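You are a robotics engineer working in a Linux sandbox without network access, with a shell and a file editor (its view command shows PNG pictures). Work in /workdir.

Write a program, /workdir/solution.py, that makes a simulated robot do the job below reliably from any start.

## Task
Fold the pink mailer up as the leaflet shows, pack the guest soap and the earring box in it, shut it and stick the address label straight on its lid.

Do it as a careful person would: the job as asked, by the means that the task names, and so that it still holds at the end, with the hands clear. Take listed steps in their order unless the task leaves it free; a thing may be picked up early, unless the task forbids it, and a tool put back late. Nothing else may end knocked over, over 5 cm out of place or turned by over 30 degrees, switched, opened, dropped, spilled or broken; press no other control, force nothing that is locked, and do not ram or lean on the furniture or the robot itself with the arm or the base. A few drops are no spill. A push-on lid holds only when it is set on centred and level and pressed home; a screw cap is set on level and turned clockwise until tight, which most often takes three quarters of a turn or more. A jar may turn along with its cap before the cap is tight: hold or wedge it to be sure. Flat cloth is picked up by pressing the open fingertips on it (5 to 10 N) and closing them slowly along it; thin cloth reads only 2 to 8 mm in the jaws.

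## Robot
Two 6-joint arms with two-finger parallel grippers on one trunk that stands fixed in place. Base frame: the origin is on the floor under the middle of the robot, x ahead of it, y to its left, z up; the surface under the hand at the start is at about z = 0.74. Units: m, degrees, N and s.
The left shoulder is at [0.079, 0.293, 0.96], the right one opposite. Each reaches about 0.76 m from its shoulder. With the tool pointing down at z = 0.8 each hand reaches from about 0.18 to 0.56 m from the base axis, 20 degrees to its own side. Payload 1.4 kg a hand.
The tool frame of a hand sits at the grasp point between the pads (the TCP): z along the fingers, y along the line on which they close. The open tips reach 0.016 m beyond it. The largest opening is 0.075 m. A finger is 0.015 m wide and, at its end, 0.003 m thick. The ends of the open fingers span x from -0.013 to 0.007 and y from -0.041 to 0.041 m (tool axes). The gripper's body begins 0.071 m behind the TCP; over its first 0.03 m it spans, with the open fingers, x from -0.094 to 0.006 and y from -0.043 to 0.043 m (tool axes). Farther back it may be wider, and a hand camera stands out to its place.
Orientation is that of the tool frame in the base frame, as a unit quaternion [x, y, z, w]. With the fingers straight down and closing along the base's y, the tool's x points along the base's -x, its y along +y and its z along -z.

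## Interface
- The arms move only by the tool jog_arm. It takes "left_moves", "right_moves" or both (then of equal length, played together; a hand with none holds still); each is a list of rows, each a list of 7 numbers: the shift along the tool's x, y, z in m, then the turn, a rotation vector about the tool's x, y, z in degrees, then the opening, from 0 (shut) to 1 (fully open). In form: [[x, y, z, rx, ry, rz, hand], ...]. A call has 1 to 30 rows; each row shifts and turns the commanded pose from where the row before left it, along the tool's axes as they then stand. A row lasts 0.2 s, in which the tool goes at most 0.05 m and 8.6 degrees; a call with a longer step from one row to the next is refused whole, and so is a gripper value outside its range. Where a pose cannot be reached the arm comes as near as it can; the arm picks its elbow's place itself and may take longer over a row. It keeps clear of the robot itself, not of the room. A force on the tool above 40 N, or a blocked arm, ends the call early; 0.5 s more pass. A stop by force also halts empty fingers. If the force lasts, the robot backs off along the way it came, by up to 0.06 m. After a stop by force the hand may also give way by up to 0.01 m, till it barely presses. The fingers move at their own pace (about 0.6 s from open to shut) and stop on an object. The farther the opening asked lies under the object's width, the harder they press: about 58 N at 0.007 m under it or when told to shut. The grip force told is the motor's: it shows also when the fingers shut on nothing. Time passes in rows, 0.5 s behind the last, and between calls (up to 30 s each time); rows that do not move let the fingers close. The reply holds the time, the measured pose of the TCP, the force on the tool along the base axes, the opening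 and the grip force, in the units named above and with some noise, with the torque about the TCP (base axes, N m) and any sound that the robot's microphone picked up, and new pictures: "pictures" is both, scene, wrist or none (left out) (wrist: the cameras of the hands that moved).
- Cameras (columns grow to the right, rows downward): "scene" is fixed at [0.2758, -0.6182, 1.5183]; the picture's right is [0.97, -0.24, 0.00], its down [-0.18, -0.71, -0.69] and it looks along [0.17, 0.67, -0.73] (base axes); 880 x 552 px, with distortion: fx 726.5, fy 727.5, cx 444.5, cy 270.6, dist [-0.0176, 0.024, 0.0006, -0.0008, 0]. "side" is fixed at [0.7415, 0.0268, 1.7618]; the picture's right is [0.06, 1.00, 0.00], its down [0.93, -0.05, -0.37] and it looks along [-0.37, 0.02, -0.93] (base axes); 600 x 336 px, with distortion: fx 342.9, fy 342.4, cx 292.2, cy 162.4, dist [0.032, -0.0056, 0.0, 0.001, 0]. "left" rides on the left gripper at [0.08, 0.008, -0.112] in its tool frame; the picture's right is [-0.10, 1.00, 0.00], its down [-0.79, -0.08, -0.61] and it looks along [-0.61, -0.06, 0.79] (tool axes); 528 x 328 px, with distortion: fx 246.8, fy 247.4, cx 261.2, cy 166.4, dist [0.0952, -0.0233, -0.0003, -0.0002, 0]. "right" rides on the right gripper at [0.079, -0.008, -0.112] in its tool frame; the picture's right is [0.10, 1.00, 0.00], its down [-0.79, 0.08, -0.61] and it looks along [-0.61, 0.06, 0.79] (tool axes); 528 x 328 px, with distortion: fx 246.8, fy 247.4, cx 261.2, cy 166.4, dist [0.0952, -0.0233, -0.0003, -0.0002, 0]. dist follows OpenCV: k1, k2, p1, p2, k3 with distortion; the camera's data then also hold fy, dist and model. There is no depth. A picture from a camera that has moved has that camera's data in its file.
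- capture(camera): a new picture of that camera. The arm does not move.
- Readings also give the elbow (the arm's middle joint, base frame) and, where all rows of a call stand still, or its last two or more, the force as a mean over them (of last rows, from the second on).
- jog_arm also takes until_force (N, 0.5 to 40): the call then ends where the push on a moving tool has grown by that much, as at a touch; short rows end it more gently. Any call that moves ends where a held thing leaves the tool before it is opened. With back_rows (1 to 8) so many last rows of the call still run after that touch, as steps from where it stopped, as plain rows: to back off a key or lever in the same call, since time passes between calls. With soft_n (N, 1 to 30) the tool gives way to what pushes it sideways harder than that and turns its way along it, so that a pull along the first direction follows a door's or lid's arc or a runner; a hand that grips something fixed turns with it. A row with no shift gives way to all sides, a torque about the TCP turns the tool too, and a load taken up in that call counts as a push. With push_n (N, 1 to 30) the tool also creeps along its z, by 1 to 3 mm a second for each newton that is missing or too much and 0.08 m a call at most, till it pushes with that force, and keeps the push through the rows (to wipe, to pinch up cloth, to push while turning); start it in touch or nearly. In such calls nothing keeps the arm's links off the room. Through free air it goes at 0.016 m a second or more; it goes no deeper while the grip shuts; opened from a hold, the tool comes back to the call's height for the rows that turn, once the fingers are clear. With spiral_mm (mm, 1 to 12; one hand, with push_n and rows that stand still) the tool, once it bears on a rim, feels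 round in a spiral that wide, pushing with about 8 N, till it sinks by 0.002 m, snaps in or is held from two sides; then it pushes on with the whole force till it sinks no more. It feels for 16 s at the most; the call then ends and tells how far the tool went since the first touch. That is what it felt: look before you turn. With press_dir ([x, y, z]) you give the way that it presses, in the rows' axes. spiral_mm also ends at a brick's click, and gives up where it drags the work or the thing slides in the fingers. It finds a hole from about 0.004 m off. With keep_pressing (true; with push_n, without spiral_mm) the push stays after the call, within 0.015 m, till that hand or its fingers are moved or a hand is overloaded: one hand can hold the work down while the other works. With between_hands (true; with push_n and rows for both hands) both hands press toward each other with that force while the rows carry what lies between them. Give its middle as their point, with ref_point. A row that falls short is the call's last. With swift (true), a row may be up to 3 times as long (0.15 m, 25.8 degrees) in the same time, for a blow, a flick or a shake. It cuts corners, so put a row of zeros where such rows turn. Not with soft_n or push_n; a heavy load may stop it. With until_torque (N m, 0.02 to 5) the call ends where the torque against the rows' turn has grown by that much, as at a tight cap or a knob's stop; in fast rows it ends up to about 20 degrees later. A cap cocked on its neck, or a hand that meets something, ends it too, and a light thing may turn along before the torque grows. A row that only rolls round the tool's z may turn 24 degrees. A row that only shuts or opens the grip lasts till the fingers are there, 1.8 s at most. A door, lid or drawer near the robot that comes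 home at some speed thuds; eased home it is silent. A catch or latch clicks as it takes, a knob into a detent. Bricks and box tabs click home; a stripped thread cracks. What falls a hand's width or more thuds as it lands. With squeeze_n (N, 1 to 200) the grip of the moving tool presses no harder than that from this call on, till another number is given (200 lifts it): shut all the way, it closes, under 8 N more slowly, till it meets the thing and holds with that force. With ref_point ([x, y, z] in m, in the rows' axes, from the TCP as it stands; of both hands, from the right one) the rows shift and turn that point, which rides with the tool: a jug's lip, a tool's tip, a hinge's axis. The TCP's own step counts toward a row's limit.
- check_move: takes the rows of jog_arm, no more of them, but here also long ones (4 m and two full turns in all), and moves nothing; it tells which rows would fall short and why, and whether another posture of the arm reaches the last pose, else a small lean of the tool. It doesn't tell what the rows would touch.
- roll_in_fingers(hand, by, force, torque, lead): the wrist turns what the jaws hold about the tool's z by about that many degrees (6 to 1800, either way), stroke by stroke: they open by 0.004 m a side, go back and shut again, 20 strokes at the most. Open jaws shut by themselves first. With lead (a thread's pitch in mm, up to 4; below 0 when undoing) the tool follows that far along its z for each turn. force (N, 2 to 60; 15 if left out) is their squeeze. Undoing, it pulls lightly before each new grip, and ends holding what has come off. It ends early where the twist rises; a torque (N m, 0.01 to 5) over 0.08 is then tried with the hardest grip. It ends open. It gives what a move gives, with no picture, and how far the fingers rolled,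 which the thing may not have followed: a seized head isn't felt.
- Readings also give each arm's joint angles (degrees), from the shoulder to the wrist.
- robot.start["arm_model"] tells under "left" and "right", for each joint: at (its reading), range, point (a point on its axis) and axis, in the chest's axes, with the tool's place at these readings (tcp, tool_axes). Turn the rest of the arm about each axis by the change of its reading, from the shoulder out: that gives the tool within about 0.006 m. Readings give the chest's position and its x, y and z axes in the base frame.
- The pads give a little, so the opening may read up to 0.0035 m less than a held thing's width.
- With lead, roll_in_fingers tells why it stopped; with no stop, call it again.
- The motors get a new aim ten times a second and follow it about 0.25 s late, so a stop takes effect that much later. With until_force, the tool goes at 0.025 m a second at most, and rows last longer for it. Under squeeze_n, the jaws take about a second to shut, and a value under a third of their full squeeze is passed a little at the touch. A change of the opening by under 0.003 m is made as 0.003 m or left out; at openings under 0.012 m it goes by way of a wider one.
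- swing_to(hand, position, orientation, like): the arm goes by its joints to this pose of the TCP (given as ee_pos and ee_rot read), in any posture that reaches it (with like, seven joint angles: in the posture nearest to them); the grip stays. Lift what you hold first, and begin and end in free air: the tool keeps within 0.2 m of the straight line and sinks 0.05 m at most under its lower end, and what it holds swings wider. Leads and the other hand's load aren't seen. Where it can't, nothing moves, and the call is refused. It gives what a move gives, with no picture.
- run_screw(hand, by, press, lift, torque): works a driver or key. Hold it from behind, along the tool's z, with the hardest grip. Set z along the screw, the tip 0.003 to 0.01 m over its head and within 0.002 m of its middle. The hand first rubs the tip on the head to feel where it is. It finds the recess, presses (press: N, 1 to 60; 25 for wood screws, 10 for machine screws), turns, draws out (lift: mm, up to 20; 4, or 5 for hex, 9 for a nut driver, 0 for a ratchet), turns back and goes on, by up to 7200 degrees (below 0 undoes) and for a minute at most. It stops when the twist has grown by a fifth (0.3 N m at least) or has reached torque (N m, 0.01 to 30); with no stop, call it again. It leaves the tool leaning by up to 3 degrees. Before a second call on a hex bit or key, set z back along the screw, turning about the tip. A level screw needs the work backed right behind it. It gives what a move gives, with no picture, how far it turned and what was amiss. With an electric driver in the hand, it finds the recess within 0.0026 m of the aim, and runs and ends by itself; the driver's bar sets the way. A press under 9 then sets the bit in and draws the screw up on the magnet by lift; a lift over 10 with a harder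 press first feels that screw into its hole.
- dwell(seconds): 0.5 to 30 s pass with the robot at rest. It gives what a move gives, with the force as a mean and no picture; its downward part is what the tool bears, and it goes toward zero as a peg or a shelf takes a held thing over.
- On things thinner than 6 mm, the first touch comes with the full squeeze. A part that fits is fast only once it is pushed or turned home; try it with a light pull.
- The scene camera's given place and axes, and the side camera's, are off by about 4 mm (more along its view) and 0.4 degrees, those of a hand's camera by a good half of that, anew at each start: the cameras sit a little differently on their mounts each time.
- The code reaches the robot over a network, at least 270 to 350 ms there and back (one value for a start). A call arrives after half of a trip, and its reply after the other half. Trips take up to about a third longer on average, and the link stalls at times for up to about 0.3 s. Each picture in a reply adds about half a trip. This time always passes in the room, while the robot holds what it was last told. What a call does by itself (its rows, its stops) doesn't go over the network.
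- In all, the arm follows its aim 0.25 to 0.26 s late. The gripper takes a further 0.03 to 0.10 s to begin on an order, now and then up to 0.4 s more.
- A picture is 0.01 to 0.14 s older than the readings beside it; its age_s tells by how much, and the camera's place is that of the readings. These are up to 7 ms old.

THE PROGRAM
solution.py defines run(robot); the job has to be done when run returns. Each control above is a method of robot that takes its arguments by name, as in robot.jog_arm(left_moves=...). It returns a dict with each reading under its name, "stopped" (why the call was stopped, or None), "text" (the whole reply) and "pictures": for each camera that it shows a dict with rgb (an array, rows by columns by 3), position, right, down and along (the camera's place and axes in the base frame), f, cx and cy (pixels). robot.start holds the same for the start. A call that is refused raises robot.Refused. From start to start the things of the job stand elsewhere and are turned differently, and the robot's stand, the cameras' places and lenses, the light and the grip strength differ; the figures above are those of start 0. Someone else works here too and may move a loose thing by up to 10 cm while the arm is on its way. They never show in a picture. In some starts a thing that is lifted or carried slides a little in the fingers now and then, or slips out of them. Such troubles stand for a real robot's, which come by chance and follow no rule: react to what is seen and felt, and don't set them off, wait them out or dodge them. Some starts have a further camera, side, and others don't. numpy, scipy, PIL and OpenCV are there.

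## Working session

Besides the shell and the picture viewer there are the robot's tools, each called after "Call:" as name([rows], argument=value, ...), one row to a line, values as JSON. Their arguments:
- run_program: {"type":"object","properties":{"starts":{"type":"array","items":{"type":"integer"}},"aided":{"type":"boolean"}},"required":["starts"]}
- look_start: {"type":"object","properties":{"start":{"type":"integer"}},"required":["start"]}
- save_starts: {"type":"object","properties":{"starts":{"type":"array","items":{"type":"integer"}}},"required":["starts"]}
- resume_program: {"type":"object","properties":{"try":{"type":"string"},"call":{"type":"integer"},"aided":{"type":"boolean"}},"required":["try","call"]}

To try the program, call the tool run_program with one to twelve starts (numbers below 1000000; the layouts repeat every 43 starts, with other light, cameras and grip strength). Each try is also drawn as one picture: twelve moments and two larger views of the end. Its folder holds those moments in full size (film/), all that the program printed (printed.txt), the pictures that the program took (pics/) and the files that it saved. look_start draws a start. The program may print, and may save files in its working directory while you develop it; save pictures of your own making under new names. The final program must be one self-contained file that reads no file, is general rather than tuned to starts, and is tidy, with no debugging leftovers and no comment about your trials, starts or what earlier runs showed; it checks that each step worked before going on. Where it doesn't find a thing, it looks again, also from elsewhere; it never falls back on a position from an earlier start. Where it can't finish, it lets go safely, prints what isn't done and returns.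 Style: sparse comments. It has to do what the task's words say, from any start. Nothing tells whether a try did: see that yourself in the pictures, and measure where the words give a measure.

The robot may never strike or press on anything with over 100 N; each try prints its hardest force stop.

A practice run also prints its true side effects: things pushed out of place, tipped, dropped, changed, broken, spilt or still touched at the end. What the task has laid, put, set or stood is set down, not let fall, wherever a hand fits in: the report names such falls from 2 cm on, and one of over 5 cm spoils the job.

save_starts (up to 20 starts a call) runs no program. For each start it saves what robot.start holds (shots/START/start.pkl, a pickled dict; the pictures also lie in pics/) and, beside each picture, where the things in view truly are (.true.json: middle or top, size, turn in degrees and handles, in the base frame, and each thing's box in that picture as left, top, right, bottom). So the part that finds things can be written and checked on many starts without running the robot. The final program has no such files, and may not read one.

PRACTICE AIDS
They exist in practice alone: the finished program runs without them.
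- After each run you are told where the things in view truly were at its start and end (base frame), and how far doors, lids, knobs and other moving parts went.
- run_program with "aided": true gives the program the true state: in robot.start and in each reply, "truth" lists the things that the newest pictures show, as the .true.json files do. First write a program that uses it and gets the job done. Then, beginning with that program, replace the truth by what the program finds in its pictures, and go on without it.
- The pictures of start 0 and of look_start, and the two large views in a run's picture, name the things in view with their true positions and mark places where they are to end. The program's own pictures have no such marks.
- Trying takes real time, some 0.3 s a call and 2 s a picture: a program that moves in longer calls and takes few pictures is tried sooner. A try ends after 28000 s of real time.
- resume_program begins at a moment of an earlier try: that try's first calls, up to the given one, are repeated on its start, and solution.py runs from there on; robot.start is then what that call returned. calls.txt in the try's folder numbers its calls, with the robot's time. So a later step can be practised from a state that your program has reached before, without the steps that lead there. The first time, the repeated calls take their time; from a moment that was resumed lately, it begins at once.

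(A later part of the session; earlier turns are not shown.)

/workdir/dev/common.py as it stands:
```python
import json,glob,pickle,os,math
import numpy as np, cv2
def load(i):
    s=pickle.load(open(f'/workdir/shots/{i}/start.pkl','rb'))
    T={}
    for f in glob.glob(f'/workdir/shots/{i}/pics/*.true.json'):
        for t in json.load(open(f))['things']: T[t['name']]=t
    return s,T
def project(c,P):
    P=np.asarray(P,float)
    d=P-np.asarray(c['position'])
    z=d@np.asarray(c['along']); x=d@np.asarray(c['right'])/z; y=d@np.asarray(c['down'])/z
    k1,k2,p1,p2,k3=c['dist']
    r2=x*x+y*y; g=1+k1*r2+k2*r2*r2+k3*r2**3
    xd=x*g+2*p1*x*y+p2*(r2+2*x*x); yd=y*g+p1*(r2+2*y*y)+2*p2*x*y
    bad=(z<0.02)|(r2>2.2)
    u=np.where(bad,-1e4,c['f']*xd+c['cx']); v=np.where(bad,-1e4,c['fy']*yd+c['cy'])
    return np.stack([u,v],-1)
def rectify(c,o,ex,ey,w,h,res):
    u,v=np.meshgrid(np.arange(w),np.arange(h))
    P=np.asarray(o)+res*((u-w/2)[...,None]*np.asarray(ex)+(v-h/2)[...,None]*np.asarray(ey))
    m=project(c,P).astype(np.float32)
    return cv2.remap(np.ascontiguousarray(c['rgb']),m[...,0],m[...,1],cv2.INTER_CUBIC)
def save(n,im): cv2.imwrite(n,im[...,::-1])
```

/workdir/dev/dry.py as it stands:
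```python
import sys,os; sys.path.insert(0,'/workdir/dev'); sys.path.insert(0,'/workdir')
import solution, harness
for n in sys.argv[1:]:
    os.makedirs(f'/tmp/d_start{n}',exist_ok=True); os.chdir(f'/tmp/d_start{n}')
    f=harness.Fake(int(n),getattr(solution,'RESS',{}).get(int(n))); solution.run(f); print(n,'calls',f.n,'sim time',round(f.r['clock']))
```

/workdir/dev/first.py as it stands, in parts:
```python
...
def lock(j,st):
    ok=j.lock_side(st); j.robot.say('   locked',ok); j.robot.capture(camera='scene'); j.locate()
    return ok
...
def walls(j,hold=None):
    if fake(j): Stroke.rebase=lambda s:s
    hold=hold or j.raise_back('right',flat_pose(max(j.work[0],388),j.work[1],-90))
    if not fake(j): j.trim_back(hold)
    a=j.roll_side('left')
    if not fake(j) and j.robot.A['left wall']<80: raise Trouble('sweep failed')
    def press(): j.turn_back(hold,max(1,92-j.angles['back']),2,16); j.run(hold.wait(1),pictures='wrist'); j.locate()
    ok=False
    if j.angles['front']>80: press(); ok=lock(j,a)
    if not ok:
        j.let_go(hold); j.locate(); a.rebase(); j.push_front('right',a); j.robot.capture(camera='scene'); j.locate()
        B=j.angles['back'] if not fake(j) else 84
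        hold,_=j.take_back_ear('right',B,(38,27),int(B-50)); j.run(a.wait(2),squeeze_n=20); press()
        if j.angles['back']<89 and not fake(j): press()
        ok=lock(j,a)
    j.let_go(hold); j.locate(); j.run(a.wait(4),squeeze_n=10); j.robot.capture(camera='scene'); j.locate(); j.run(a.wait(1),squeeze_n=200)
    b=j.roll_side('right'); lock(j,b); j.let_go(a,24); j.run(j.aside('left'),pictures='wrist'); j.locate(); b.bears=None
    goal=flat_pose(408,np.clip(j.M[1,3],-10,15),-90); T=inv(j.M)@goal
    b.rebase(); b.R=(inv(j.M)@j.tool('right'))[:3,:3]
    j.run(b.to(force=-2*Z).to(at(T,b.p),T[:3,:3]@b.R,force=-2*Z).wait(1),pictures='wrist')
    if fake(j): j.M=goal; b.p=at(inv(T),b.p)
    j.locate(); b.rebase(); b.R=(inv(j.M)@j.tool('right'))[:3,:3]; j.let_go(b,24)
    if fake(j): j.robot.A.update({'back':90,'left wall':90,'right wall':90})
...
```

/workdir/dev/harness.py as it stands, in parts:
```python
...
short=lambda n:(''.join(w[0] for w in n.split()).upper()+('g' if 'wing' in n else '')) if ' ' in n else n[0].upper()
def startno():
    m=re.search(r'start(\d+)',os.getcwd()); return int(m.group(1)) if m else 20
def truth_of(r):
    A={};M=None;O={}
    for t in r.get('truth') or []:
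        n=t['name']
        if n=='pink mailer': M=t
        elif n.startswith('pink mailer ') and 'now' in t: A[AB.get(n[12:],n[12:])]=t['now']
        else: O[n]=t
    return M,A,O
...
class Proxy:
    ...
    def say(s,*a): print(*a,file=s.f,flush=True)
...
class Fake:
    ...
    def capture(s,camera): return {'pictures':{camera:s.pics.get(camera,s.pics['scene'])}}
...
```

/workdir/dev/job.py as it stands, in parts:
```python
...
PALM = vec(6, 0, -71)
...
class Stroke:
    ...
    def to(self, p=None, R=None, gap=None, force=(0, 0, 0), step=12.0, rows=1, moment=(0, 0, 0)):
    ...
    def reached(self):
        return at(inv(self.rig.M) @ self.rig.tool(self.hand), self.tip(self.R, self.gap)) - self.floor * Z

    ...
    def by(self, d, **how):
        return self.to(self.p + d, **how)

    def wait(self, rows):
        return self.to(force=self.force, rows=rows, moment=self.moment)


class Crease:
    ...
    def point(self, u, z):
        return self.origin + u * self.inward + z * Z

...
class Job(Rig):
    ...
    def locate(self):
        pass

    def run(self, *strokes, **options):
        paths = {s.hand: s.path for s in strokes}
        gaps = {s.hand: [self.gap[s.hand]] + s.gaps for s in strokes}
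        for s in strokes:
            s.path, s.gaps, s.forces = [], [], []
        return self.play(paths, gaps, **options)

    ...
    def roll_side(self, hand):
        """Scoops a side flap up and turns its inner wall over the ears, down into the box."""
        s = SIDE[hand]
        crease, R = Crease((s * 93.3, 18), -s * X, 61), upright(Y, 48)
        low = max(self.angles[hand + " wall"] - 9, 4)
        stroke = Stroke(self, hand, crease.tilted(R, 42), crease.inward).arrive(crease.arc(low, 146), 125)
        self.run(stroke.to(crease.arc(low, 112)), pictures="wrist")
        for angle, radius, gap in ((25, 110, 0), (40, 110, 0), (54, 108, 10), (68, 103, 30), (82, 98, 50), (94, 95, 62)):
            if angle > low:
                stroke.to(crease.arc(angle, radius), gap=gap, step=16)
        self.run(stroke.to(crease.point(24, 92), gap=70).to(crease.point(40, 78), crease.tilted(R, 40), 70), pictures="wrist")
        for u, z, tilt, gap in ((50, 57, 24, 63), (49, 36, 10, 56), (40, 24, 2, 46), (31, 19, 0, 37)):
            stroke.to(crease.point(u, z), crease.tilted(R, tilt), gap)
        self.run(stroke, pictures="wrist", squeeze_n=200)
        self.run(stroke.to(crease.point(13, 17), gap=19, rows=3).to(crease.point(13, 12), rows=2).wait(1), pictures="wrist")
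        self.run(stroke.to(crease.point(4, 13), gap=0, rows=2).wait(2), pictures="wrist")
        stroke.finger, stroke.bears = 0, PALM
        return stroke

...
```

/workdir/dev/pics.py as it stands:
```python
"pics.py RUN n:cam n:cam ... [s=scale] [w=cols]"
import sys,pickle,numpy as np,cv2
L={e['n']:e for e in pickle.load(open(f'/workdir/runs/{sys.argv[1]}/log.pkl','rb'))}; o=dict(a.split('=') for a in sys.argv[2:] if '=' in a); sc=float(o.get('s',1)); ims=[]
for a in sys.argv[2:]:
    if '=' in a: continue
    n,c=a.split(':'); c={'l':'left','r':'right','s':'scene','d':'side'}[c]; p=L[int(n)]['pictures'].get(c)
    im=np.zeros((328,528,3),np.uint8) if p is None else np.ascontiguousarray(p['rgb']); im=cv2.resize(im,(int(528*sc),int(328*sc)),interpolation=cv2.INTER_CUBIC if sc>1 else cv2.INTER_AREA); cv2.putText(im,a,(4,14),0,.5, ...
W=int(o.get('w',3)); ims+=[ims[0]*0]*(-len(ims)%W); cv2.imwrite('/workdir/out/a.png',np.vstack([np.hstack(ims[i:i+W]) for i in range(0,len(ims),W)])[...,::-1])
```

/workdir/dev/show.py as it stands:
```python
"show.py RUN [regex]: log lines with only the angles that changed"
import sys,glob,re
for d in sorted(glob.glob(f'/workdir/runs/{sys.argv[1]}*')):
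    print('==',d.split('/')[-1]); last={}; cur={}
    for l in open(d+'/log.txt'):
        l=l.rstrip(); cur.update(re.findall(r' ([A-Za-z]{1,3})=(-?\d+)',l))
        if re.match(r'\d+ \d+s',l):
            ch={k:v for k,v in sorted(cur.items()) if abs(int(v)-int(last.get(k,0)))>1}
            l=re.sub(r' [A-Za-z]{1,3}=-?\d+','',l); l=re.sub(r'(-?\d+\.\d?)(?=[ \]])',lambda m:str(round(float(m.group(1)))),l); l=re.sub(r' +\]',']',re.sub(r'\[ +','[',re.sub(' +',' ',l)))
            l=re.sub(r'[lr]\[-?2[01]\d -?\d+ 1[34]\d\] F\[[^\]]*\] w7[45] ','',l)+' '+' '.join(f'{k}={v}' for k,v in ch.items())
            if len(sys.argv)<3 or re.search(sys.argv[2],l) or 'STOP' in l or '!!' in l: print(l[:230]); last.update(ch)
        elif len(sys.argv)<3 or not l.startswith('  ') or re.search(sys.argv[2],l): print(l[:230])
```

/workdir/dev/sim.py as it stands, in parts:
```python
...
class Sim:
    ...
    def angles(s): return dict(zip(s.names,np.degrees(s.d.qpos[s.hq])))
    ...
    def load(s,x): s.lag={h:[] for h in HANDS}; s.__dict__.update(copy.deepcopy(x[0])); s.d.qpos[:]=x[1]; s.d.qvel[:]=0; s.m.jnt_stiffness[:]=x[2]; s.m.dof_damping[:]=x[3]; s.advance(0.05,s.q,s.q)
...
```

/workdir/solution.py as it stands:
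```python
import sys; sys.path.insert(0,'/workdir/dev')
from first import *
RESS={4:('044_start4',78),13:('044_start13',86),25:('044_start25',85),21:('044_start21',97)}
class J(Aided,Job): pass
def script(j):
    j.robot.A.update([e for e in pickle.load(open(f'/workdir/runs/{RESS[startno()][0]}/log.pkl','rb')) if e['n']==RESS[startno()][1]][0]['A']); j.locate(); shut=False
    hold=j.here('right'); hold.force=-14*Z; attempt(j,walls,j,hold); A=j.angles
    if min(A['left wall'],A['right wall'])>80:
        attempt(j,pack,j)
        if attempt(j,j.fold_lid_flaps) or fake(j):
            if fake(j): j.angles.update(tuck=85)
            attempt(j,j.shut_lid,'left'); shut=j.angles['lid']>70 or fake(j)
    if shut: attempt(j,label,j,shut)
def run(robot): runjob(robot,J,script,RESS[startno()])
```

Call:
resume_program(try="044_start4", call=78, aided=true)

```text
start 4: the program ran to its end; ended at 364 s after 40 calls; force stops 0; side effects: none; picture: runs/048_start4/film.png
truly, at the start (base frame, m): pink mailer middle [0.468, 0.057, 0.741], turned -105.0 degrees; guest soap middle [0.55, 0.389, 0.749], turned 145.0 degrees; pink mailer inside top [0.472, 0.056, 0.743], turned -105.0 degrees; earring box middle [0.404, 0.296, 0.749], turned -113.0 degrees; address label middle [0.543, -0.255, 0.815], turned -104.0 degrees; pink mailer left front ear middle [0.418, 0.186, 0.741], turned to -0.0 degrees (shut 90.0, open 0.0); pink mailer right front ear middle [0.362, -0.031, 0.741], turned to -0.0 degrees (shut 90.0, open 0.0); pink mailer front wall middle [0.389, 0.078, 0.741], turned to 0.0 degrees (shut 90.0, open 0.0); pink mailer left outer wall middle [0.499, 0.177, 0.741], turned to -0.0 degrees (shut 90.0, open 0.0); pink mailer left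 wall top middle [0.508, 0.21, 0.741], turned to -0.0 degrees (shut 90.0, open 0.0); pink mailer left inner wall middle [0.516, 0.242, 0.741], turned to -0.0 degrees (shut 90.0, open 0.0); pink mailer right inner wall middle [0.42, -0.127, 0.741], turned to -0.0 degrees (shut 90.0, open 0.0); pink mailer right wall top middle [0.429, -0.095, 0.741], turned to -0.0 degrees (shut 90.0, open 0.0); pink mailer right outer wall middle [0.437, -0.063, 0.741], turned to -0.0 degrees (shut 90.0, open 0.0); pink mailer left back ear middle [0.574, 0.146, 0.741], turned to 0.0 degrees (shut 90.0, open 0.0); pink mailer right back ear middle [0.518, -0.072, 0.741], turned to 0.0 degrees (shut 90.0, open 0.0)
truly, at the end (base frame, m): pink mailer middle [0.405, 0.018, 0.741], turned -89.0 degrees; guest soap middle [0.55, 0.389, 0.749], turned 145.0 degrees; pink mailer inside top [0.409, 0.018, 0.743], turned -89.0 degrees; earring box middle [0.404, 0.296, 0.749], turned -113.0 degrees; address label middle [0.543, -0.255, 0.815], turned -104.0 degrees; pink mailer left wall top middle [0.403, 0.149, 0.793], turned to 40.8 degrees (shut 90.0, open 0.0); pink mailer left inner wall middle [0.403, 0.121, 0.806], turned to 68.9 degrees (shut 90.0, open 0.0); pink mailer right wall top middle [0.406, -0.073, 0.804], turned to 71.8 degrees (shut 90.0, open 0.0); pink mailer right lid wing middle [0.475, -0.086, 0.851], turned to 0.0 degrees (shut 90.0, open 0.0); pink mailer left lid wing middle [0.473, 0.123, 0.851], turned to -1.4 degrees (shut 90.0, open 0.0); pink mailer left outer wall middle [0.403, 0.13, 0.765], turned to 51.1 degrees (shut 90.0, open 0.0); pink mailer right front ear middle [0.373, -0.073, 0.774], turned to 89.4 degrees (shut 90.0, open 0.0); pink mailer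 right outer wall middle [0.407, -0.076, 0.772], turned to 89.7 degrees (shut 90.0, open 0.0); pink mailer left front ear middle [0.37, 0.107, 0.774], turned to 89.4 degrees (shut 90.0, open 0.0); pink mailer right inner wall middle [0.406, -0.069, 0.775], turned to 107.2 degrees (shut 90.0, open 0.0); pink mailer right back ear middle [0.44, -0.072, 0.774], turned to 89.4 degrees (shut 90.0, open 0.0)
truly, parts that move: pink mailer left front ear turns from 90 (shut) to 0 (open) degrees: -0 at the start, -0 to 91 on the way, 89.4 at the end; pink mailer right front ear turns from 90 (shut) to 0 (open) degrees: -0 at the start, -0 to 95.3 on the way, 89.4 at the end; pink mailer front wall turns from 90 (shut) to 0 (open) degrees: 0 at the start, 0 to 91.4 on the way, 81.6 at the end; pink mailer left outer wall turns from 90 (shut) to 0 (open) degrees: -0 at the start, -0 to 90.5 on the way, 51.1 at the end; pink mailer left wall top turns from 90 (shut) to 0 (open) degrees: -0 at the start, -0 to 72.5 on the way, 40.8 at the end; pink mailer left inner wall turns from 90 (shut) to 0 (open) degrees: -0 at the start, -0 to 115.6 on the way, 68.9 at the end; pink mailer right inner wall turns from 90 (shut) to 0 (open) degrees: -0 at the start, -0 to 110.8 on the way, 107.2 at the end; pink mailer right wall top turns from 90 (shut) to 0 (open) degrees: -0 at the start, -0 to 72.9 on the way, 71.8 at the end
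```

```bash
cd /workdir; python dev/show.py 048 | cut -c1-220 | head -120
```

```text
== 048_start4
79 260s trim_back:363 r[91 26 40] F[2 -4 11] w2 M(-1,-5,-1) B=86 F=78 RBE=90 RFE=95 RW=34
80 265s roll_side:396 l[-196 22 50] F[0 -1 2] w0 M(-1,-5,-1) LW=34
81 269s roll_side:400 l[-81 26 63] F[-2 -3 4] w70 M(-1,-5,-1) LBE=92 LFE=91 LI=14 LT=54 LW=90
82 278s roll_side:403 l[-76 30 29] F[0 0 2] w37 M(-1,-5,-1) LI=74 LT=72
83 281s roll_side:404 l[-86 27 21] F[2 0 5] w19 M(0,-6,0) LBE=89 LFE=89 LI=103 LT=66
84 283s roll_side:405 l[-88 26 21] F[-1 1 4] w8 M(0,-6,0) LI=115
85 286s let_go:436 r[88 10 113] F[-2 2 -2] w30 M(0,-6,0) 
86 289s push_front:414 r[45 -64 49] F[5 -6 5] w0 M(-2,-3,-1) F=81
87 291s push_front:416 l[-91 30 18] F[-1 3 7] w8 r[49 -37 57] F[3 -7 0] w0 M(-1,8,4,t1) B=84 F=91 LT=64
88 293s push_front:417 l[-90 31 20] F[1 2 3] w8 r[42 -73 62] F[-2 2 -2] w0 M(-1,5,2) 
89 293s walls:48 M(-1,5,2) 
90 298s take_back_ear:348 r[89 32 46] F[4 -6 2] w2 M(-2,-6,-1) 
91 300s walls:50 l[-90 27 19] F[-3 -6 10] w9 M(-2,-5,-1) 
92 302s press:44 r[89 23 40] F[1 -1 15] w2 M(-2,-5,-1) 
93 305s press:44 r[90 23 38] F[2 -2 20] w2 M(-1,-5,-1) LWg=-2
94 307s lock_side:428 l[-91 27 17] F[0 -2 14] w9 M(-1,-5,-1) 
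95 309s lock_side:428 l[-91 26 16] F[-2 -4 23] w9 M(-1,-5,-1) LT=66
96 311s lock_side:428 l[-91 26 15] F[-4 -7 27] w9 M(-1,-5,-1) LI=112 LT=68
97 313s lock_side:431 l[-90 28 17] F[-7 -13 22] w8 M(-0,-5,-1) 
   locked False
98 313s lock:26 M(-0,-5,-1) 
99 317s let_go:436 r[85 8 111] F[0 1 -1] w30 M(-0,-4,-1) B=91 L=-2
100 320s walls:53 l[-90 28 17] F[-4 -9 21] w9 M(-1,-4,-1) 
101 320s walls:53 M(-1,-4,-1) 
102 321s walls:53 l[-90 28 17] F[-7 -8 21] w8 M(-1,-5,-2) B=81
103 325s roll_side:396 r[196 18 48] F[1 -2 3] w0 M(-1,-5,-2) 
104 329s roll_side:400 r[82 22 62] F[2 -3 4] w70 M(-1,-5,-2) RBE=92 RI=13 RT=56 RW=91
105 333s roll_side:403 r[75 28 30] F[2 -3 4] w37 M(-1,-5,-1) RBE=90 RI=74 RT=72
106 336s roll_side:404 r[87 25 20] F[0 -1 4] w19 M(-1,-4,-1) RFE=89 RI=103 RT=67 RW=89
107 338s roll_side:405 r[88 25 20] F[3 -4 4] w8 M(-1,-4,-1) RI=111 RT=69
108 340s lock_side:428 r[90 22 18] F[-4 7 7] w9 M(-1,-4,-1) 
109 343s lock_side:428 r[90 20 16] F[1 3 17] w9 M(-1,-4,-2) 
110 345s lock_side:428 r[91 21 16] F[1 -1 23] w9 M(-0,-4,-2) RI=108 RT=72
111 347s lock_side:431 r[90 24 18] F[5 -7 15] w8 M(-0,-4,-2) 
   locked False
112 347s lock:26 M(-0,-4,-2) 
113 351s let_go:436 l[-86 14 90] F[-1 0 -3] w24 M(-1,-4,-1) LI=69 LT=41 LW=52
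114 354s walls:54 M(-1,-4,-1) 
115 356s walls:57 r[92 -7 22] F[-1 4 3] w8 M(3,-36,0,t1) 
116 359s let_go:436 r[86 6 96] F[1 0 -3] w24 M(-0,-7,-1) F=82
117 363s clear:190 M(-0,-7,-1) 
118 363s attempt:10 M(-1,-5,-1) 
wall 739
```

```bash
cd /workdir && python - <<'E'
import sys; sys.path.insert(0,'dev')
from harness import *
print(common.load(4)[0]['pictures'].keys())
L=pickle.load(open('runs/048_start4/log.pkl','rb'))
for e in L[5:]:
    M,A,O=truth_of(e); print(e['n'],{short(k):v for k,v in A.items() if k in('front','back','left top','right top')},list(e['pictures']),end=' | ')
E
python dev/pics.py 048_start4 84:l 87:l 88:l 91:l 96:l 100:l
```

```text
dict_keys(['scene', 'right', 'left', 'side'])
83 {'LT': 65.7, 'RT': 1.0} ['left'] | 84 {'LT': 65.1, 'RT': 1.0} ['left'] | 85 {'LT': 64.9, 'B': 85.5, 'RT': 1.0} ['right'] | 86 {'LT': 64.8, 'F': 80.6, 'B': 85.0} ['right'] | 87 {'LT': 64.4, 'F': 91.4, 'B': 84.4} ['right', 'left'] | 88 {'LT': 64.3, 'F': 91.3, 'B': 84.1} ['right', 'left'] | 89 {'LT': 64.3, 'F': 91.3, 'B': 84.0} ['scene'] | 90 {'LT': 64.2, 'RT': 1.0} ['right'] | 91 {'LT': 64.3, 'RT': 1.0} [] | 92 {'LT': 64.3, 'RT': 1.0} ['right'] | 93 {'LT': 64.3, 'RT': 1.0} ['right'] | 94 {'LT': 64.8, 'RT': 1.0} ['left'] | 95 {'LT': 66.4, 'RT': 1.0} ['left'] | 96 {'LT': 68.3, 'RT': 1.0} ['left'] | 97 {'LT': 68.6, 'RT': 1.0} ['left'] | 98 {'LT': 68.6, 'RT': 1.0} ['scene'] | 99 {'LT': 68.3, 'B': 91.4, 'RT': 1.0} ['right'] | 100 {'LT': 68.8, 'B': 91.3, 'RT': 1.0} [] | 101 {'LT': 68.8, 'B': 91.3, 'RT': 1.0} ['scene'] | 102 {'LT': 69.2, 'B': 81.1, 'RT': 1.0} [] | 103 {'LT': 69.2, 'RT': 1.0, 'B': 81.2, 'F': 90.1} ['right'] | 104 {'RT': 55.7, 'LT': 69.2, 'B': 81.2} ['right'] | 105 {'RT': 72.3, 'LT': 69.3, 'B': 81.3} ['right'] | 106 {'RT': 67.3, 'LT': 69.3, 'B': 81.3} ['right'] | 107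 {'RT': 69.3, 'LT': 69.3, 'B': 81.3} ['right'] | 108 {'RT': 69.5, 'LT': 69.3, 'B': 81.3} ['right'] | 109 {'RT': 70.5, 'LT': 69.3, 'B': 81.3} ['right'] | 110 {'RT': 72.3, 'LT': 69.3, 'B': 81.4} ['right'] | 111 {'RT': 72.9, 'LT': 69.3, 'B': 81.5} ['right'] | 112 {'RT': 72.9, 'LT': 69.3, 'B': 81.5} ['scene'] | 113 {'RT': 72.9, 'LT': 41.0} ['left'] | 114 {'RT': 72.9, 'B': 81.6, 'F': 89.9, 'LT': 41.0} ['left'] | 115 {'RT': 72.7, 'B': 81.7, 'F': 89.9, 'LT': 41.0} ['right'] | 116 {'RT': 71.8, 'F': 81.6, 'B': 81.4, 'LT': 40.8} ['right'] | 117 {'LT': 40.8, 'RT': 71.8} ['right', 'left'] | 118 {'LT': 40.8, 'RT': 71.8} ['scene'] | 
```

View /workdir/out/a.png

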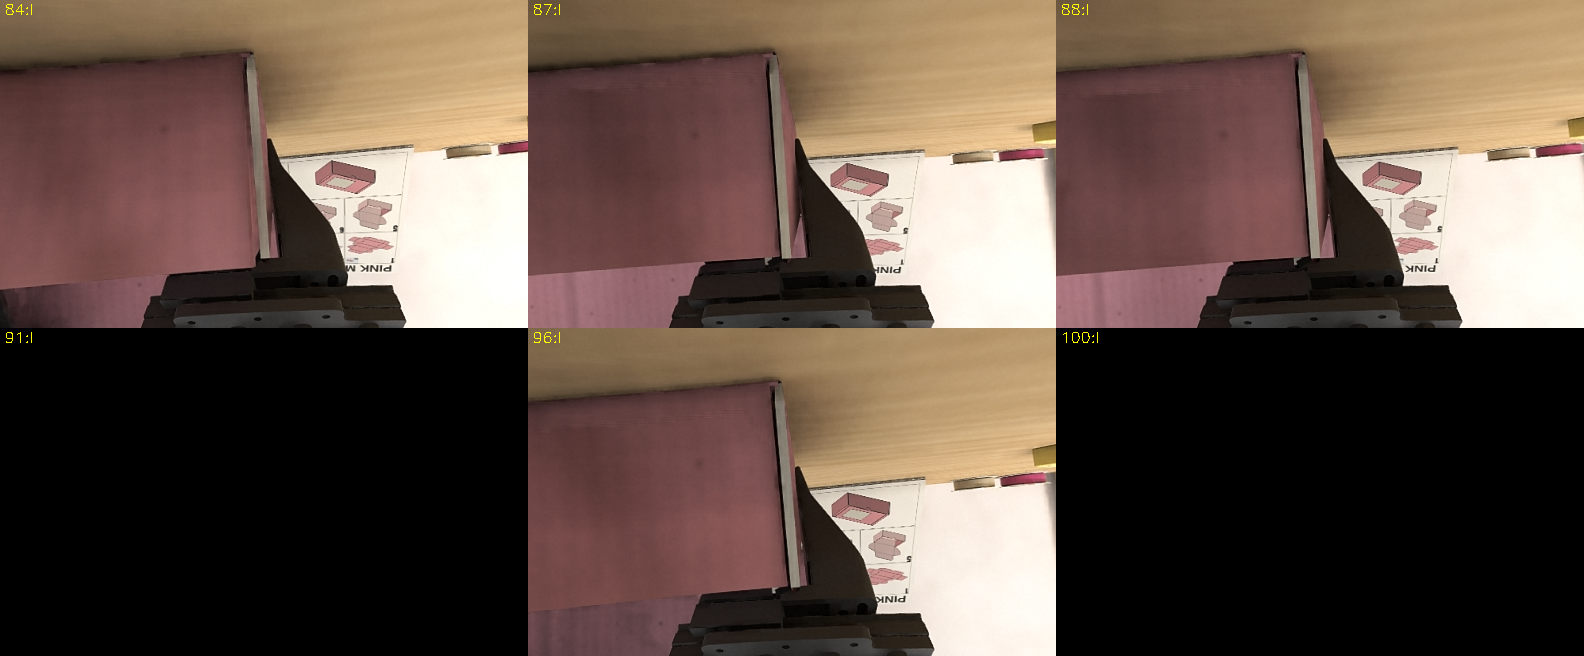

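```bash
cd /workdir && cat /tmp/tab.py; python /tmp/tab.py '027_*' | cut -c1-120; python /tmp/tab.py '026_*' | cut -c1-120 | head -30; python /tmp/tab.py '048_*' | cut -c1-120
```

```text
import sys,pickle,glob; sys.path.insert(0,'/workdir/dev')
from harness import *
for d in sorted(sum((glob.glob(f'/workdir/runs/{a}') for a in sys.argv[1:]),[])):
    try: L=pickle.load(open(d+'/log.pkl','rb'))
    except Exception: continue
    first=True
    for e in L:
        M,A,O=truth_of(e)
        for h,s in SIDE.items():
            w,t,i=[A.get(h+' '+k) for k in('wall','top','inner')]
            if None in (w,t,i) or w+t+i<215: continue
            if first: print('==',d.split('/')[-1]); first=False
            T=panel_poses({h+' wall':w,h+' top':t,h+' inner':i})[h+' inner']; p=at(T,(s*(161.1+59.5),0,1.5))
            F=np.array(e[h+'_contact_force']); 
            tip=''
            print(e['n'],e['tag'][:14],h[0],f"W{w:.1f} T{t:.1f} I{i:.1f} end X{s*p[0]:.1f} z{p[2]:.1f} BE{A.get(h+' back ear',0):.0f} FE{A.get(h+' front ear',0):.0f} B{A.get('back',0):.0f} F{A.get('front',0):.0f} w{1000*e[h+'_width']:.1f} g{e[h+'_grasp_force']:.0f} Fz{F[2]:.0f}",e.get('heard','') or '')
== 027_start18
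106 roll_side:343 l W88.7 T90.4 I62.3 end X59.4 z10.4 BE92 FE90 B0 F83 w35.2 g0 Fz2 
107 roll_side:344 l W90.0 T68.7 I111.4 end X87.1 z5.5 BE90 FE90 B89 F0 w8.4 g53 Fz1 
108 seat:13 l W90.0 T68.7 I111.3 end X87.0 z5.5 BE90 FE90 B89 F0 w8.8 g23 Fz1 
109 seat:13 l W90.0 T68.7 I111.3 end X87.0 z5.5 BE90 FE90 B89 F0 w9.0 g12 Fz1 
110 seat:16 l W90.0 T68.9 I111.1 end X87.0 z5.4 BE90 FE90 B89 F0 w9.0 g12 Fz8 
111 seat:16 l W89.7 T78.2 I102.1 end X87.0 z4.4 BE90 FE89 B89 F0 w9.2 g13 Fz13 
112 seat:16 l W89.7 T80.2 I100.2 end X87.0 z4.2 BE90 FE90 B89 F0 w9.3 g10 Fz13 click
113 seat:18 l W89.7 T80.4 I100.1 end X87.1 z4.2 BE89 FE89 B90 F0 w8.6 g53 Fz-0 
114 seat:20 l W89.6 T78.4 I102.0 end X87.1 z4.4 BE89 FE89 B90 F0 w9.5 g53 Fz0 
115 seat:20 l W89.6 T74.7 I104.4 end X85.8 z4.9 BE89 FE89 B0 F88 w13.9 g52 Fz6 
116 seat:20 l W90.0 T78.7 I101.7 end X87.0 z4.3 BE90 FE90 B90 F0 w8.5 g53 Fz2 
117 seat:20 l W90.4 T80.8 I99.6 end X87.0 z4.0 BE90 FE90 B90 F0 w9.2 g53 Fz8 
118 script:25 l W89.7 T80.3 I100.0 end X86.9 z4.2 BE90 FE90 B90 F0 w16.4 g0 Fz-3 
119 script:26 l W89.6 T79.7 I99.5 end X85.8 z4.3 BE90 FE90 B90 F0 w34.4 g0 Fz-2 
== 026_start18
106 roll_side:343 l W88.8 T90.4 I62.1 end X59.2 z10.4 BE91 FE90 B89 F83 w35.1 g0 Fz3 
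107 roll_side:344 l W90.0 T69.5 I110.5 end X86.9 z5.4 BE90 FE90 B89 F0 w8.4 g53 Fz1 
108 script:13 l W89.7 T69.6 I107.4 end X83.8 z5.5 BE90 FE90 B89 F0 w14.6 g1 Fz-1 
109 script:14 l W89.7 T69.6 I107.4 end X83.8 z5.5 BE90 FE90 B89 F0 w29.8 g1 Fz-4 
110 script:15 l W90.0 T69.2 I110.9 end X87.0 z5.4 BE90 FE90 B89 F84 w8.4 g53 Fz11 
111 let_go:348 l W90.0 T69.3 I110.7 end X86.9 z5.4 BE90 FE90 B86 F84 w8.4 g53 Fz12 
112 let_go:349 l W90.0 T69.3 I110.7 end X86.9 z5.4 BE90 FE90 B84 F84 w8.4 g53 Fz12 
113 script:17 l W90.0 T69.3 I110.7 end X86.9 z5.4 BE90 FE90 B83 F84 w8.4 g53 Fz12 
114 roll_side:336 l W90.0 T69.4 I110.7 end X87.0 z5.4 BE90 FE90 B81 F84 w8.4 g53 Fz12 
115 roll_side:340 l W90.0 T69.3 I110.7 end X86.9 z5.4 BE90 FE90 B0 F84 w8.4 g52 Fz12 
116 roll_side:343 l W90.0 T69.4 I110.7 end X87.0 z5.4 BE90 FE90 B81 F84 w8.4 g53 Fz13 
116 roll_side:343 r W88.5 T78.1 I74.9 end X59.9 z11.8 BE89 FE90 B81 F84 w34.8 g0 Fz3 
117 roll_side:344 l W90.1 T69.5 I110.6 end X87.0 z5.4 BE90 FE90 B81 F84 w8.4 g53 Fz12 
117 roll_side:344 r W90.1 T68.6 I111.4 end X87.0 z5.5 BE90 FE90 B81 F84 w8.7 g27 Fz-0 
118 let_go:348 l W90.1 T69.5 I110.6 end X87.0 z5.4 BE90 FE90 B0 F84 w8.4 g53 Fz12 
118 let_go:348 r W89.9 T68.1 I111.1 end X86.2 z5.6 BE90 FE90 B0 F84 w14.9 g0 Fz-2 
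119 let_go:349 l W90.0 T69.3 I110.8 end X87.0 z5.4 BE90 FE90 B81 F84 w8.4 g53 Fz10 
120 let_go:348 l W89.9 T69.2 I106.9 end X82.9 z5.6 BE90 FE90 B0 F84 w13.0 g1 Fz1 
121 let_go:349 l W88.6 T63.7 I90.2 end X61.3 z12.9 BE89 FE90 B0 F84 w30.4 g1 Fz-2 
122 clear:178 l W88.7 T62.0 I92.1 end X61.6 z12.9 BE89 FE90 B0 F0 w27.7 g1 Fz-4 
123 clear:178 l W88.5 T57.5 I91.7 end X57.5 z16.0 BE89 FE90 B0 F84 w28.5 g2 Fz-3 
== 048_start4
82 roll_side:403 l W89.0 T72.5 I74.3 end X54.5 z15.4 BE93 FE91 B86 F0 w37.3 g0 Fz2 
83 roll_side:404 l W89.3 T65.7 I103.2 end X75.7 z7.1 BE89 FE89 B0 F0 w19.1 g1 Fz5 
84 roll_side:405 l W90.2 T65.1 I114.8 end X87.0 z5.8 BE90 FE90 B0 F0 w8.4 g52 Fz4 
85 let_go:436 l W90.2 T64.9 I115.0 end X87.0 z5.9 BE90 FE90 B86 F0 w8.3 g53 Fz2 
86 push_front:414 l W90.2 T64.8 I115.1 end X87.0 z5.9 BE90 FE90 B85 F81 w8.3 g52 Fz-0 
87 push_front:416 l W90.2 T64.4 I115.5 end X87.0 z5.9 BE90 FE90 B84 F91 w8.4 g52 Fz8 
88 push_front:417 l W90.2 T64.3 I115.6 end X87.1 z5.9 BE90 FE90 B84 F91 w8.4 g52 Fz4 
89 walls:48 l W90.2 T64.3 I115.6 end X87.1 z5.9 BE90 FE90 B84 F91 w8.4 g52 Fz4 
90 take_back_ear: l W90.3 T64.2 I115.6 end X86.9 z5.9 BE90 FE90 B0 F0 w8.4 g53 Fz3 
91 walls:50 l W90.3 T64.3 I115.5 end X86.9 z5.9 BE90 FE90 B0 F0 w8.8 g20 Fz10 
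92 press:44 l W90.4 T64.3 I115.5 end X86.9 z5.9 BE90 FE90 B0 F0 w8.8 g20 Fz10 
93 press:44 l W90.4 T64.3 I115.5 end X86.9 z5.9 BE90 FE90 B0 F0 w8.8 g20 Fz10 
94 lock_side:428 l W90.4 T64.8 I115.0 end X86.9 z5.9 BE90 FE90 B0 F0 w9.1 g8 Fz14 
95 lock_side:428 l W90.2 T66.4 I113.5 end X87.0 z5.7 BE90 FE90 B0 F0 w9.1 g8 Fz24 
96 lock_side:428 l W90.1 T68.3 I111.7 end X87.0 z5.5 BE90 FE90 B0 F0 w9.2 g8 Fz27 
97 lock_side:431 l W90.1 T68.6 I111.5 end X87.1 z5.5 BE90 FE90 B0 F0 w8.5 g60 Fz22 
98 lock:26 l W90.1 T68.6 I111.5 end X87.1 z5.5 BE90 FE90 B0 F0 w8.5 g60 Fz22 
99 let_go:436 l W90.1 T68.3 I111.8 end X87.1 z5.5 BE90 FE90 B91 F0 w8.4 g60 Fz19 
100 walls:53 l W90.0 T68.8 I111.2 end X87.0 z5.5 BE90 FE90 B91 F0 w9.1 g13 Fz21 
101 walls:53 l W90.0 T68.8 I111.2 end X87.0 z5.5 BE90 FE90 B91 F0 w9.1 g13 Fz21 
102 walls:53 l W90.4 T69.2 I110.9 end X87.0 z5.4 BE90 FE90 B81 F0 w8.5 g60 Fz21 
103 roll_side:396 l W90.4 T69.2 I110.9 end X87.0 z5.4 BE90 FE90 B81 F90 w8.5 g60 Fz20 
104 roll_side:400 l W90.4 T69.2 I110.9 end X87.0 z5.4 BE90 FE90 B81 F0 w8.5 g60 Fz20 
105 roll_side:403 l W90.4 T69.3 I110.8 end X87.0 z5.4 BE90 FE90 B81 F0 w8.5 g60 Fz21 
105 roll_side:403 r W89.9 T72.3 I73.5 end X53.4 z15.4 BE90 FE95 B81 F0 w37.0 g1 Fz4 
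106 roll_side:404 l W90.4 T69.3 I110.8 end X87.0 z5.4 BE90 FE90 B81 F0 w8.5 g60 Fz21 
106 roll_side:404 r W89.3 T67.3 I103.0 end X77.1 z6.7 BE89 FE89 B81 F0 w19.4 g1 Fz4 
107 roll_side:405 l W90.4 T69.3 I110.8 end X87.0 z5.4 BE90 FE90 B81 F0 w8.5 g60 Fz20 
107 roll_side:405 r W90.3 T69.3 I110.8 end X87.0 z5.4 BE90 FE90 B81 F0 w8.4 g51 Fz4 
108 lock_side:428 l W90.4 T69.3 I110.8 end X87.0 z5.4 BE90 FE90 B81 F0 w8.5 g60 Fz20 
108 lock_side:428 r W90.0 T69.5 I110.6 end X87.0 z5.4 BE90 FE90 B81 F0 w9.0 g10 Fz7 
109 lock_side:428 l W90.3 T69.3 I110.8 end X87.0 z5.4 BE90 FE90 B81 F0 w8.5 g60 Fz18 
109 lock_side:428 r W90.0 T70.5 I109.5 end X86.9 z5.3 BE90 FE90 B81 F0 w9.1 g10 Fz17 
110 lock_side:428 l W90.3 T69.3 I110.8 end X87.0 z5.4 BE90 FE90 B81 F0 w8.5 g60 Fz18 
110 lock_side:428 r W89.9 T72.3 I107.8 end X86.9 z5.1 BE90 FE90 B81 F0 w9.2 g6 Fz23 
111 lock_side:431 l W90.3 T69.3 I110.8 end X87.0 z5.4 BE90 FE90 B82 F0 w8.4 g60 Fz20 
111 lock_side:431 r W90.3 T72.9 I107.3 end X87.0 z5.0 BE90 FE90 B82 F0 w8.4 g60 Fz15 
112 lock:26 l W90.3 T69.3 I110.8 end X87.0 z5.4 BE90 FE90 B82 F0 w8.4 g60 Fz20 
112 lock:26 r W90.3 T72.9 I107.3 end X87.0 z5.0 BE90 FE90 B82 F0 w8.4 g60 Fz15 
113 let_go:436 r W90.2 T72.9 I107.3 end X87.0 z5.0 BE90 FE90 B0 F0 w8.4 g60 Fz14 
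114 walls:54 r W90.3 T72.9 I107.4 end X87.1 z5.0 BE90 FE90 B82 F90 w8.4 g60 Fz14 
115 walls:57 r W90.0 T72.7 I107.5 end X87.0 z5.0 BE90 FE90 B82 F90 w8.4 g60 Fz3 
116 let_go:436 r W89.7 T71.8 I107.2 end X85.8 z5.2 BE89 FE89 B81 F82 w24.3 g0 Fz-3 
117 clear:190 r W89.7 T71.8 I107.2 end X85.8 z5.2 BE89 FE89 B0 F0 w74.5 g0 Fz0 
118 attempt:10 r W89.7 T71.8 I107.2 end X85.8 z5.2 BE89 FE89 B0 F0 w74.5 g0 Fz0 
```

```bash
cd /workdir; cat /tmp/fo.py | head -20; python - <<'E'
import sys; sys.path.insert(0,'dev')
from harness import *
for n in (21,4,13,36,25,18):
    L=pickle.load(open(f'runs/044_start{n}/log.pkl','rb')); out=[]; last=None; prev=''
    for e in L:
        M,A,O=truth_of(e)
        if e['tag'].startswith('attempt') and M: out.append(f"{prev[:9]}({1000*M['centre'][0]:.0f},{1000*M['centre'][1]:.0f},{M['yaw']:.0f})F{e['A'].get('front',0):.0f}")
        if not e['tag'].startswith(('clear','attempt','settle')): prev=e['tag']
    print(n,' '.join(out))
E
for n in 4 36 13; do python dev/show.py 044_start$n 'fold_front|let_up' | cut -c1-170 | tail -n +4; done
```

```text
import sys,pickle,glob; sys.path.insert(0,'/workdir/dev')
from harness import *
for d in sorted(sum((glob.glob(f'/workdir/runs/{a}') for a in sys.argv[1:]),[])):
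    try: L=pickle.load(open(d+'/log.pkl','rb')); S=pickle.load(open(d+'/states.pkl','rb'))
    except Exception: continue
    for e in L:
        M,A,O=truth_of(e)
        if A.get('front',0)>135:
            J=pickle.loads(S[e['n']]); o=''
            for h in HANDS:
                a=J['arms'][h]; q=np.array(e[h+'_joint angles'])[Arm.JOINTS]; o+=f" {h[0]}{at(inv(e['M'])@a.forward(q+a.error),TIP).round()} F{np.round(e['M'][:3,:3].T@np.array(e[h+'_contact_force']))}"
            print(d.split('/')[-1][:3],d.split('start')[1],e['n'],' '.join(f"{short(n)}={A[n]:.0f}" for n in('front','left front ear','right front ear','left wall','right wall') if n in A),o,'t',M and M['tilt'],(e.get('stopped') or '')[:20])
21 slide:540(432,-19,-77)F0 let_up:23(430,-17,-76)F0 let_up:23(429,-19,-77)F0 crease_ba(432,-18,-76)F0 let_up:23(455,-8,-89)F74 slide:536(439,-16,-90)F74 fold_fron(438,-16,-90)F72 fold_fron(438,-15,-90)F73 crease_si(437,-15,-90)F73 crease_si(437,-15,-90)F73 let_go:41(344,-60,-80)F72
4 slide:540(426,27,-91)F0 let_up:23(424,29,-91)F0 let_up:23(422,27,-91)F0 crease_ba(426,27,-90)F1 let_up:23(434,27,-95)F80 slide:540(427,25,-93)F80 fold_fron(426,24,-94)F78 fold_fron(426,26,-93)F78 crease_si(426,25,-93)F78 crease_si(426,25,-93)F78 let_go:41(350,-19,-82)F78
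13 slide:540(382,20,-91)F0 let_up:23(381,38,-92)F0 fold_back(381,45,-91)F0 let_up:23(380,44,-91)F0 crease_ba(390,45,-90)F1 let_up:23(384,42,-106)F80 slide:540(391,22,-97)F80 fold_fron(390,21,-97)F78 fold_fron(389,22,-97)F77 crease_si(390,22,-97)F77 crease_si(390,22,-97)F77 let_go:41(321,-32,-82)F78
36 slide:540(425,4,-73)F0 let_up:23(422,6,-73)F0 let_up:23(420,4,-73)F0 crease_ba(424,4,-72)F1 let_up:23(439,11,-82)F77 slide:540(438,5,-86)F77 fold_fron(439,4,-87)F75 fold_fron(438,5,-86)F68 crease_si(436,4,-87)F68 crease_si(436,5,-87)F68 let_go:41(351,-34,-82)F65
25 slide:540(358,23,-85)F0 let_up:23(356,25,-84)F0 let_up:23(354,23,-85)F0 crease_ba(367,24,-85)F1 let_up:23(379,29,-95)F80 slide:540(372,22,-93)F80 fold_fron(371,21,-93)F77 fold_fron(370,22,-93)F78 crease_si(371,22,-93)F78 crease_si(371,22,-93)F78 let_go:41(345,-28,-83)F78
18 slide:540(390,4,-88)F0 let_up:23(388,5,-88)F0 let_up:23(386,3,-88)F0 crease_ba(394,3,-87)F0 fold_fron(420,-4,-105)F31 let_up:23(431,-7,-113)F79 slide:532(413,11,-100)F78 fold_fron(412,10,-100)F76 fold_fron(411,10,-100)F78 slide:540(401,10,-93)F71 crease_si(401,9,-93)F71 crease_si(402,9,-93)F71 let_go:41(342,-14,-81)F66
35 113s fold_front:282 r[25 85 5] F[1 1 13] w0 M(-1,-4,-1,t22) B=21 RBE=90
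36 118s fold_front:287 l[-38 -39 26] F[-1 -3 3] w75 M(-1,-6,-1,t22) 
37 122s fold_front:290 r[29 20 7] F[2 0 25] w0 M(-1,-9,-1,t10) F=24 LW=2 RW=3
38 125s fold_front:296 l[-40 -13 55] F[-3 -8 3] w30 r[30 25 2] F[0 5 21] w0 M(-5,3,-6) F=106 LW=0 RW=0
39 127s fold_front:302 l[-37 4 30] F[0 -10 20] w25 r[32 19 1] F[0 5 21] w0 M(-1,-5,-1) F=152 LFE=-44 RFE=-44
40 130s let_up:235 l[-33 -65 89] F[1 5 -2] w25 r[32 23 2] F[-1 1 21] w0 M(-1,-5,-1) F=80 LFE=-30 RFE=-30
50 154s fold_front_ear:326 r[47 15 3] F[1 -1 22] w0 M(-1,-9,-1) 
51 162s fold_front_ear:336 l[-57 -49 29] F[0 2 0] w9 M(-2,-4,-2) F=88 LFE=172
52 163s fold_front_ear:336 l[-56 -48 29] F[-2 0 0] w8 M(-2,-4,-1) 
53 166s fold_front_ear:339 l[-112 -49 78] F[1 0 -3] w56 M(-2,-4,-1) F=77 LFE=95
56 176s fold_front_ear:326 l[-49 18 4] F[0 0 21] w0 M(-2,-8,-1) LFE=90
57 184s fold_front_ear:336 r[55 -50 30] F[0 3 6] w7 M(-1,-4,0) F=90 RFE=172
58 184s fold_front_ear:336 r[55 -50 30] F[1 3 7] w7 M(-1,-4,0) 
59 188s fold_front_ear:339 r[110 -50 82] F[0 -1 -2] w56 M(-1,-4,0) F=78 RFE=95
103 328s roll_side:393 r[87 -6 15] F[0 0 0] w10 M(-2,-5,-1) STOP row 4 (right hand): the held thing left the tool; the commanded B=91 F=80 L=-2 LBE=90 LI=118 LT=61 LW=90 
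wall 1967
55 169s fold_front:282 r[22 83 6] F[-1 5 14] w0 M(1,5,0,t20) B=20
56 173s fold_front:287 l[-39 -42 28] F[-3 -3 2] w75 M(1,5,0,t20) 
57 177s fold_front:290 r[30 20 8] F[1 1 23] w0 M(1,3,0,t9) F=24 LW=2 RW=3
58 179s fold_front:296 l[-47 -21 48] F[-5 -7 -1] w30 r[28 27 4] F[0 1 19] w0 M(-4,17,-7) F=87 LW=0 RW=1
59 181s fold_front:302 l[-41 0 28] F[0 -10 20] w25 r[31 20 4] F[1 3 21] w0 M(-2,9,-3) F=148 LFE=-28 RFE=-28
60 184s let_up:235 l[-32 -67 88] F[1 2 -3] w25 r[31 23 4] F[0 -3 19] w0 M(-2,9,-3) F=77 LFE=-16 RFE=-16
69 206s fold_front_ear:326 r[48 14 4] F[0 0 19] w0 M(-1,3,0) B=15
70 214s fold_front_ear:336 l[-56 -49 31] F[-1 1 4] w7 M(-1,7,-1) F=89 LFE=172
71 215s fold_front_ear:336 l[-56 -49 31] F[-1 2 3] w7 M(-1,7,-1) 
72 218s fold_front_ear:339 l[-111 -48 83] F[1 0 -3] w59 M(-1,7,-1) F=75 LFE=96
75 227s fold_front_ear:326 l[-49 16 2] F[-1 -2 19] w0 M(-1,2,0) 
76 234s fold_front_ear:336 r[58 -51 30] F[1 3 0] w12 M(0,7,1) F=85 RFE=169
77 236s fold_front_ear:336 r[57 -50 30] F[3 -4 -1] w7 M(0,6,1) F=89 RFE=172
78 239s fold_front_ear:339 r[112 -51 83] F[-1 0 -3] w60 M(0,6,1) F=68 RFE=78
wall 2099
TROUBLE fold_back_ear stopped in row 5 (right hand): the force on the tool passed its limit at 40 N (the readings are from after the stop); the commanded pose is now the 
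35 99s let_up:235 l[-105 78 73] F[0 1 -1] w25 r[49 76 5] F[2 -1 21] w0 M(6,-15,-2) LBE=92 RBE=92
44 130s fold_front:282 r[22 100 8] F[0 6 17] w0 M(6,-15,-2,t22) B=22 RBE=90
45 135s fold_front:287 l[-38 -39 27] F[-1 -2 1] w75 M(6,-15,-2,t22) 
46 138s fold_front:290 r[49 -2 4] F[8 -2 31] w0 M(6,-31,-13) B=8 F=51 RBE=92
47 141s fold_front:296 l[-38 -9 59] F[-1 -6 4] w31 r[49 22 4] F[5 2 21] w0 M(5,-7,-7) B=16 F=110 RBE=88
48 144s fold_front:302 l[-31 7 32] F[1 -6 17] w25 r[53 20 3] F[0 3 19] w0 M(10,-12,-2) F=154 LFE=-52 RFE=-52
49 146s let_up:235 l[-33 -68 90] F[0 4 -2] w25 r[52 22 4] F[0 0 20] w0 M(10,-12,-2) F=81 LFE=-30 RFE=-30
58 169s fold_front_ear:326 r[52 16 4] F[2 -2 24] w0 M(8,-17,-2) 
59 176s fold_front_ear:336 l[-56 -51 30] F[0 5 0] w13 M(8,-15,-2) F=85 LFE=168
60 177s fold_front_ear:336 l[-57 -49 30] F[1 3 0] w7 M(8,-15,-2) F=89 LFE=172
61 180s fold_front_ear:339 l[-112 -50 82] F[0 0 -3] w55 M(8,-15,-2) F=78 LFE=76
64 190s fold_front_ear:326 l[-49 13 4] F[-1 -1 24] w0 M(8,-18,-2) 
65 197s fold_front_ear:336 r[57 -50 31] F[0 3 3] w7 M(8,-15,-2) F=90 RFE=172
66 198s fold_front_ear:336 r[57 -50 31] F[0 3 4] w7 M(8,-15,-2) 
67 202s fold_front_ear:339 r[110 -51 84] F[0 1 -3] w58 M(8,-15,-2) F=77 RFE=95
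111 337s roll_side:393 r[86 -6 16] F[-3 1 0] w10 M(3,-17,-3,t2) STOP row 4 (right hand): the held thing left the tool; the commanded B=90 F=80 LBE=90 LFE=90 LI=117 LT=62 
wall 1962
```

```bash
cd /workdir && python - <<'E'
s=open('dev/job.py').read()
old=s[s.index('''        self.run(stroke.to(crease.point(13, 17), gap=19, rows=3)'''):s.index('''        stroke.finger, stroke.bears = 0, PALM''')]
s=s.replace(old,'''        self.run(stroke.to(crease.point(14, 22) + 14 * Y, gap=21, rows=3).wait(1), pictures="wrist")
        stroke.p[1] += np.clip(35 - stroke.reached()[1], -8, 8)
        self.run(stroke.by(-10 * Z, rows=3).wait(1), pictures="wrist")
        self.run(stroke.by(s * 10 * X + Z, gap=0, rows=2).wait(2), pictures="wrist")
''')
open('dev/job.py','w').write(s)
s=open('dev/first.py').read()
s=s.replace("if j.angles['front']>80: press()","if j.angles['front']>90: press()")
s=s.replace("j.run(a.wait(4),squeeze_n=10); j.robot.capture(camera='scene'); j.locate(); j.run(a.wait(1),squeeze_n=200)","j.robot.capture(camera='side'); j.locate()")
s=s.replace("j.robot.say('   locked',ok); j.robot.capture(camera='scene')","j.robot.say('   locked',ok); j.robot.capture(camera='side' if 'side' in common.load(startno()%43)[0]['pictures'] else 'scene')")
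open('dev/first.py','w').write(s)
E
export OMP_NUM_THREADS=1; python dev/dry.py 4 2>&1 | tail -5;  grep -n "TROUBLE\|Error" /tmp/d_start4/log.txt
```

```text
call 173 clearance (24, 'finger', 'body', 7)
call 174 clearance (31, 'finger', 'body', 0)
call 176 clearance (25, 'tip', 'body', 0)
call 177 clearance (31, 'finger', 'tip', 1)
4 calls 183 sim time 296
```

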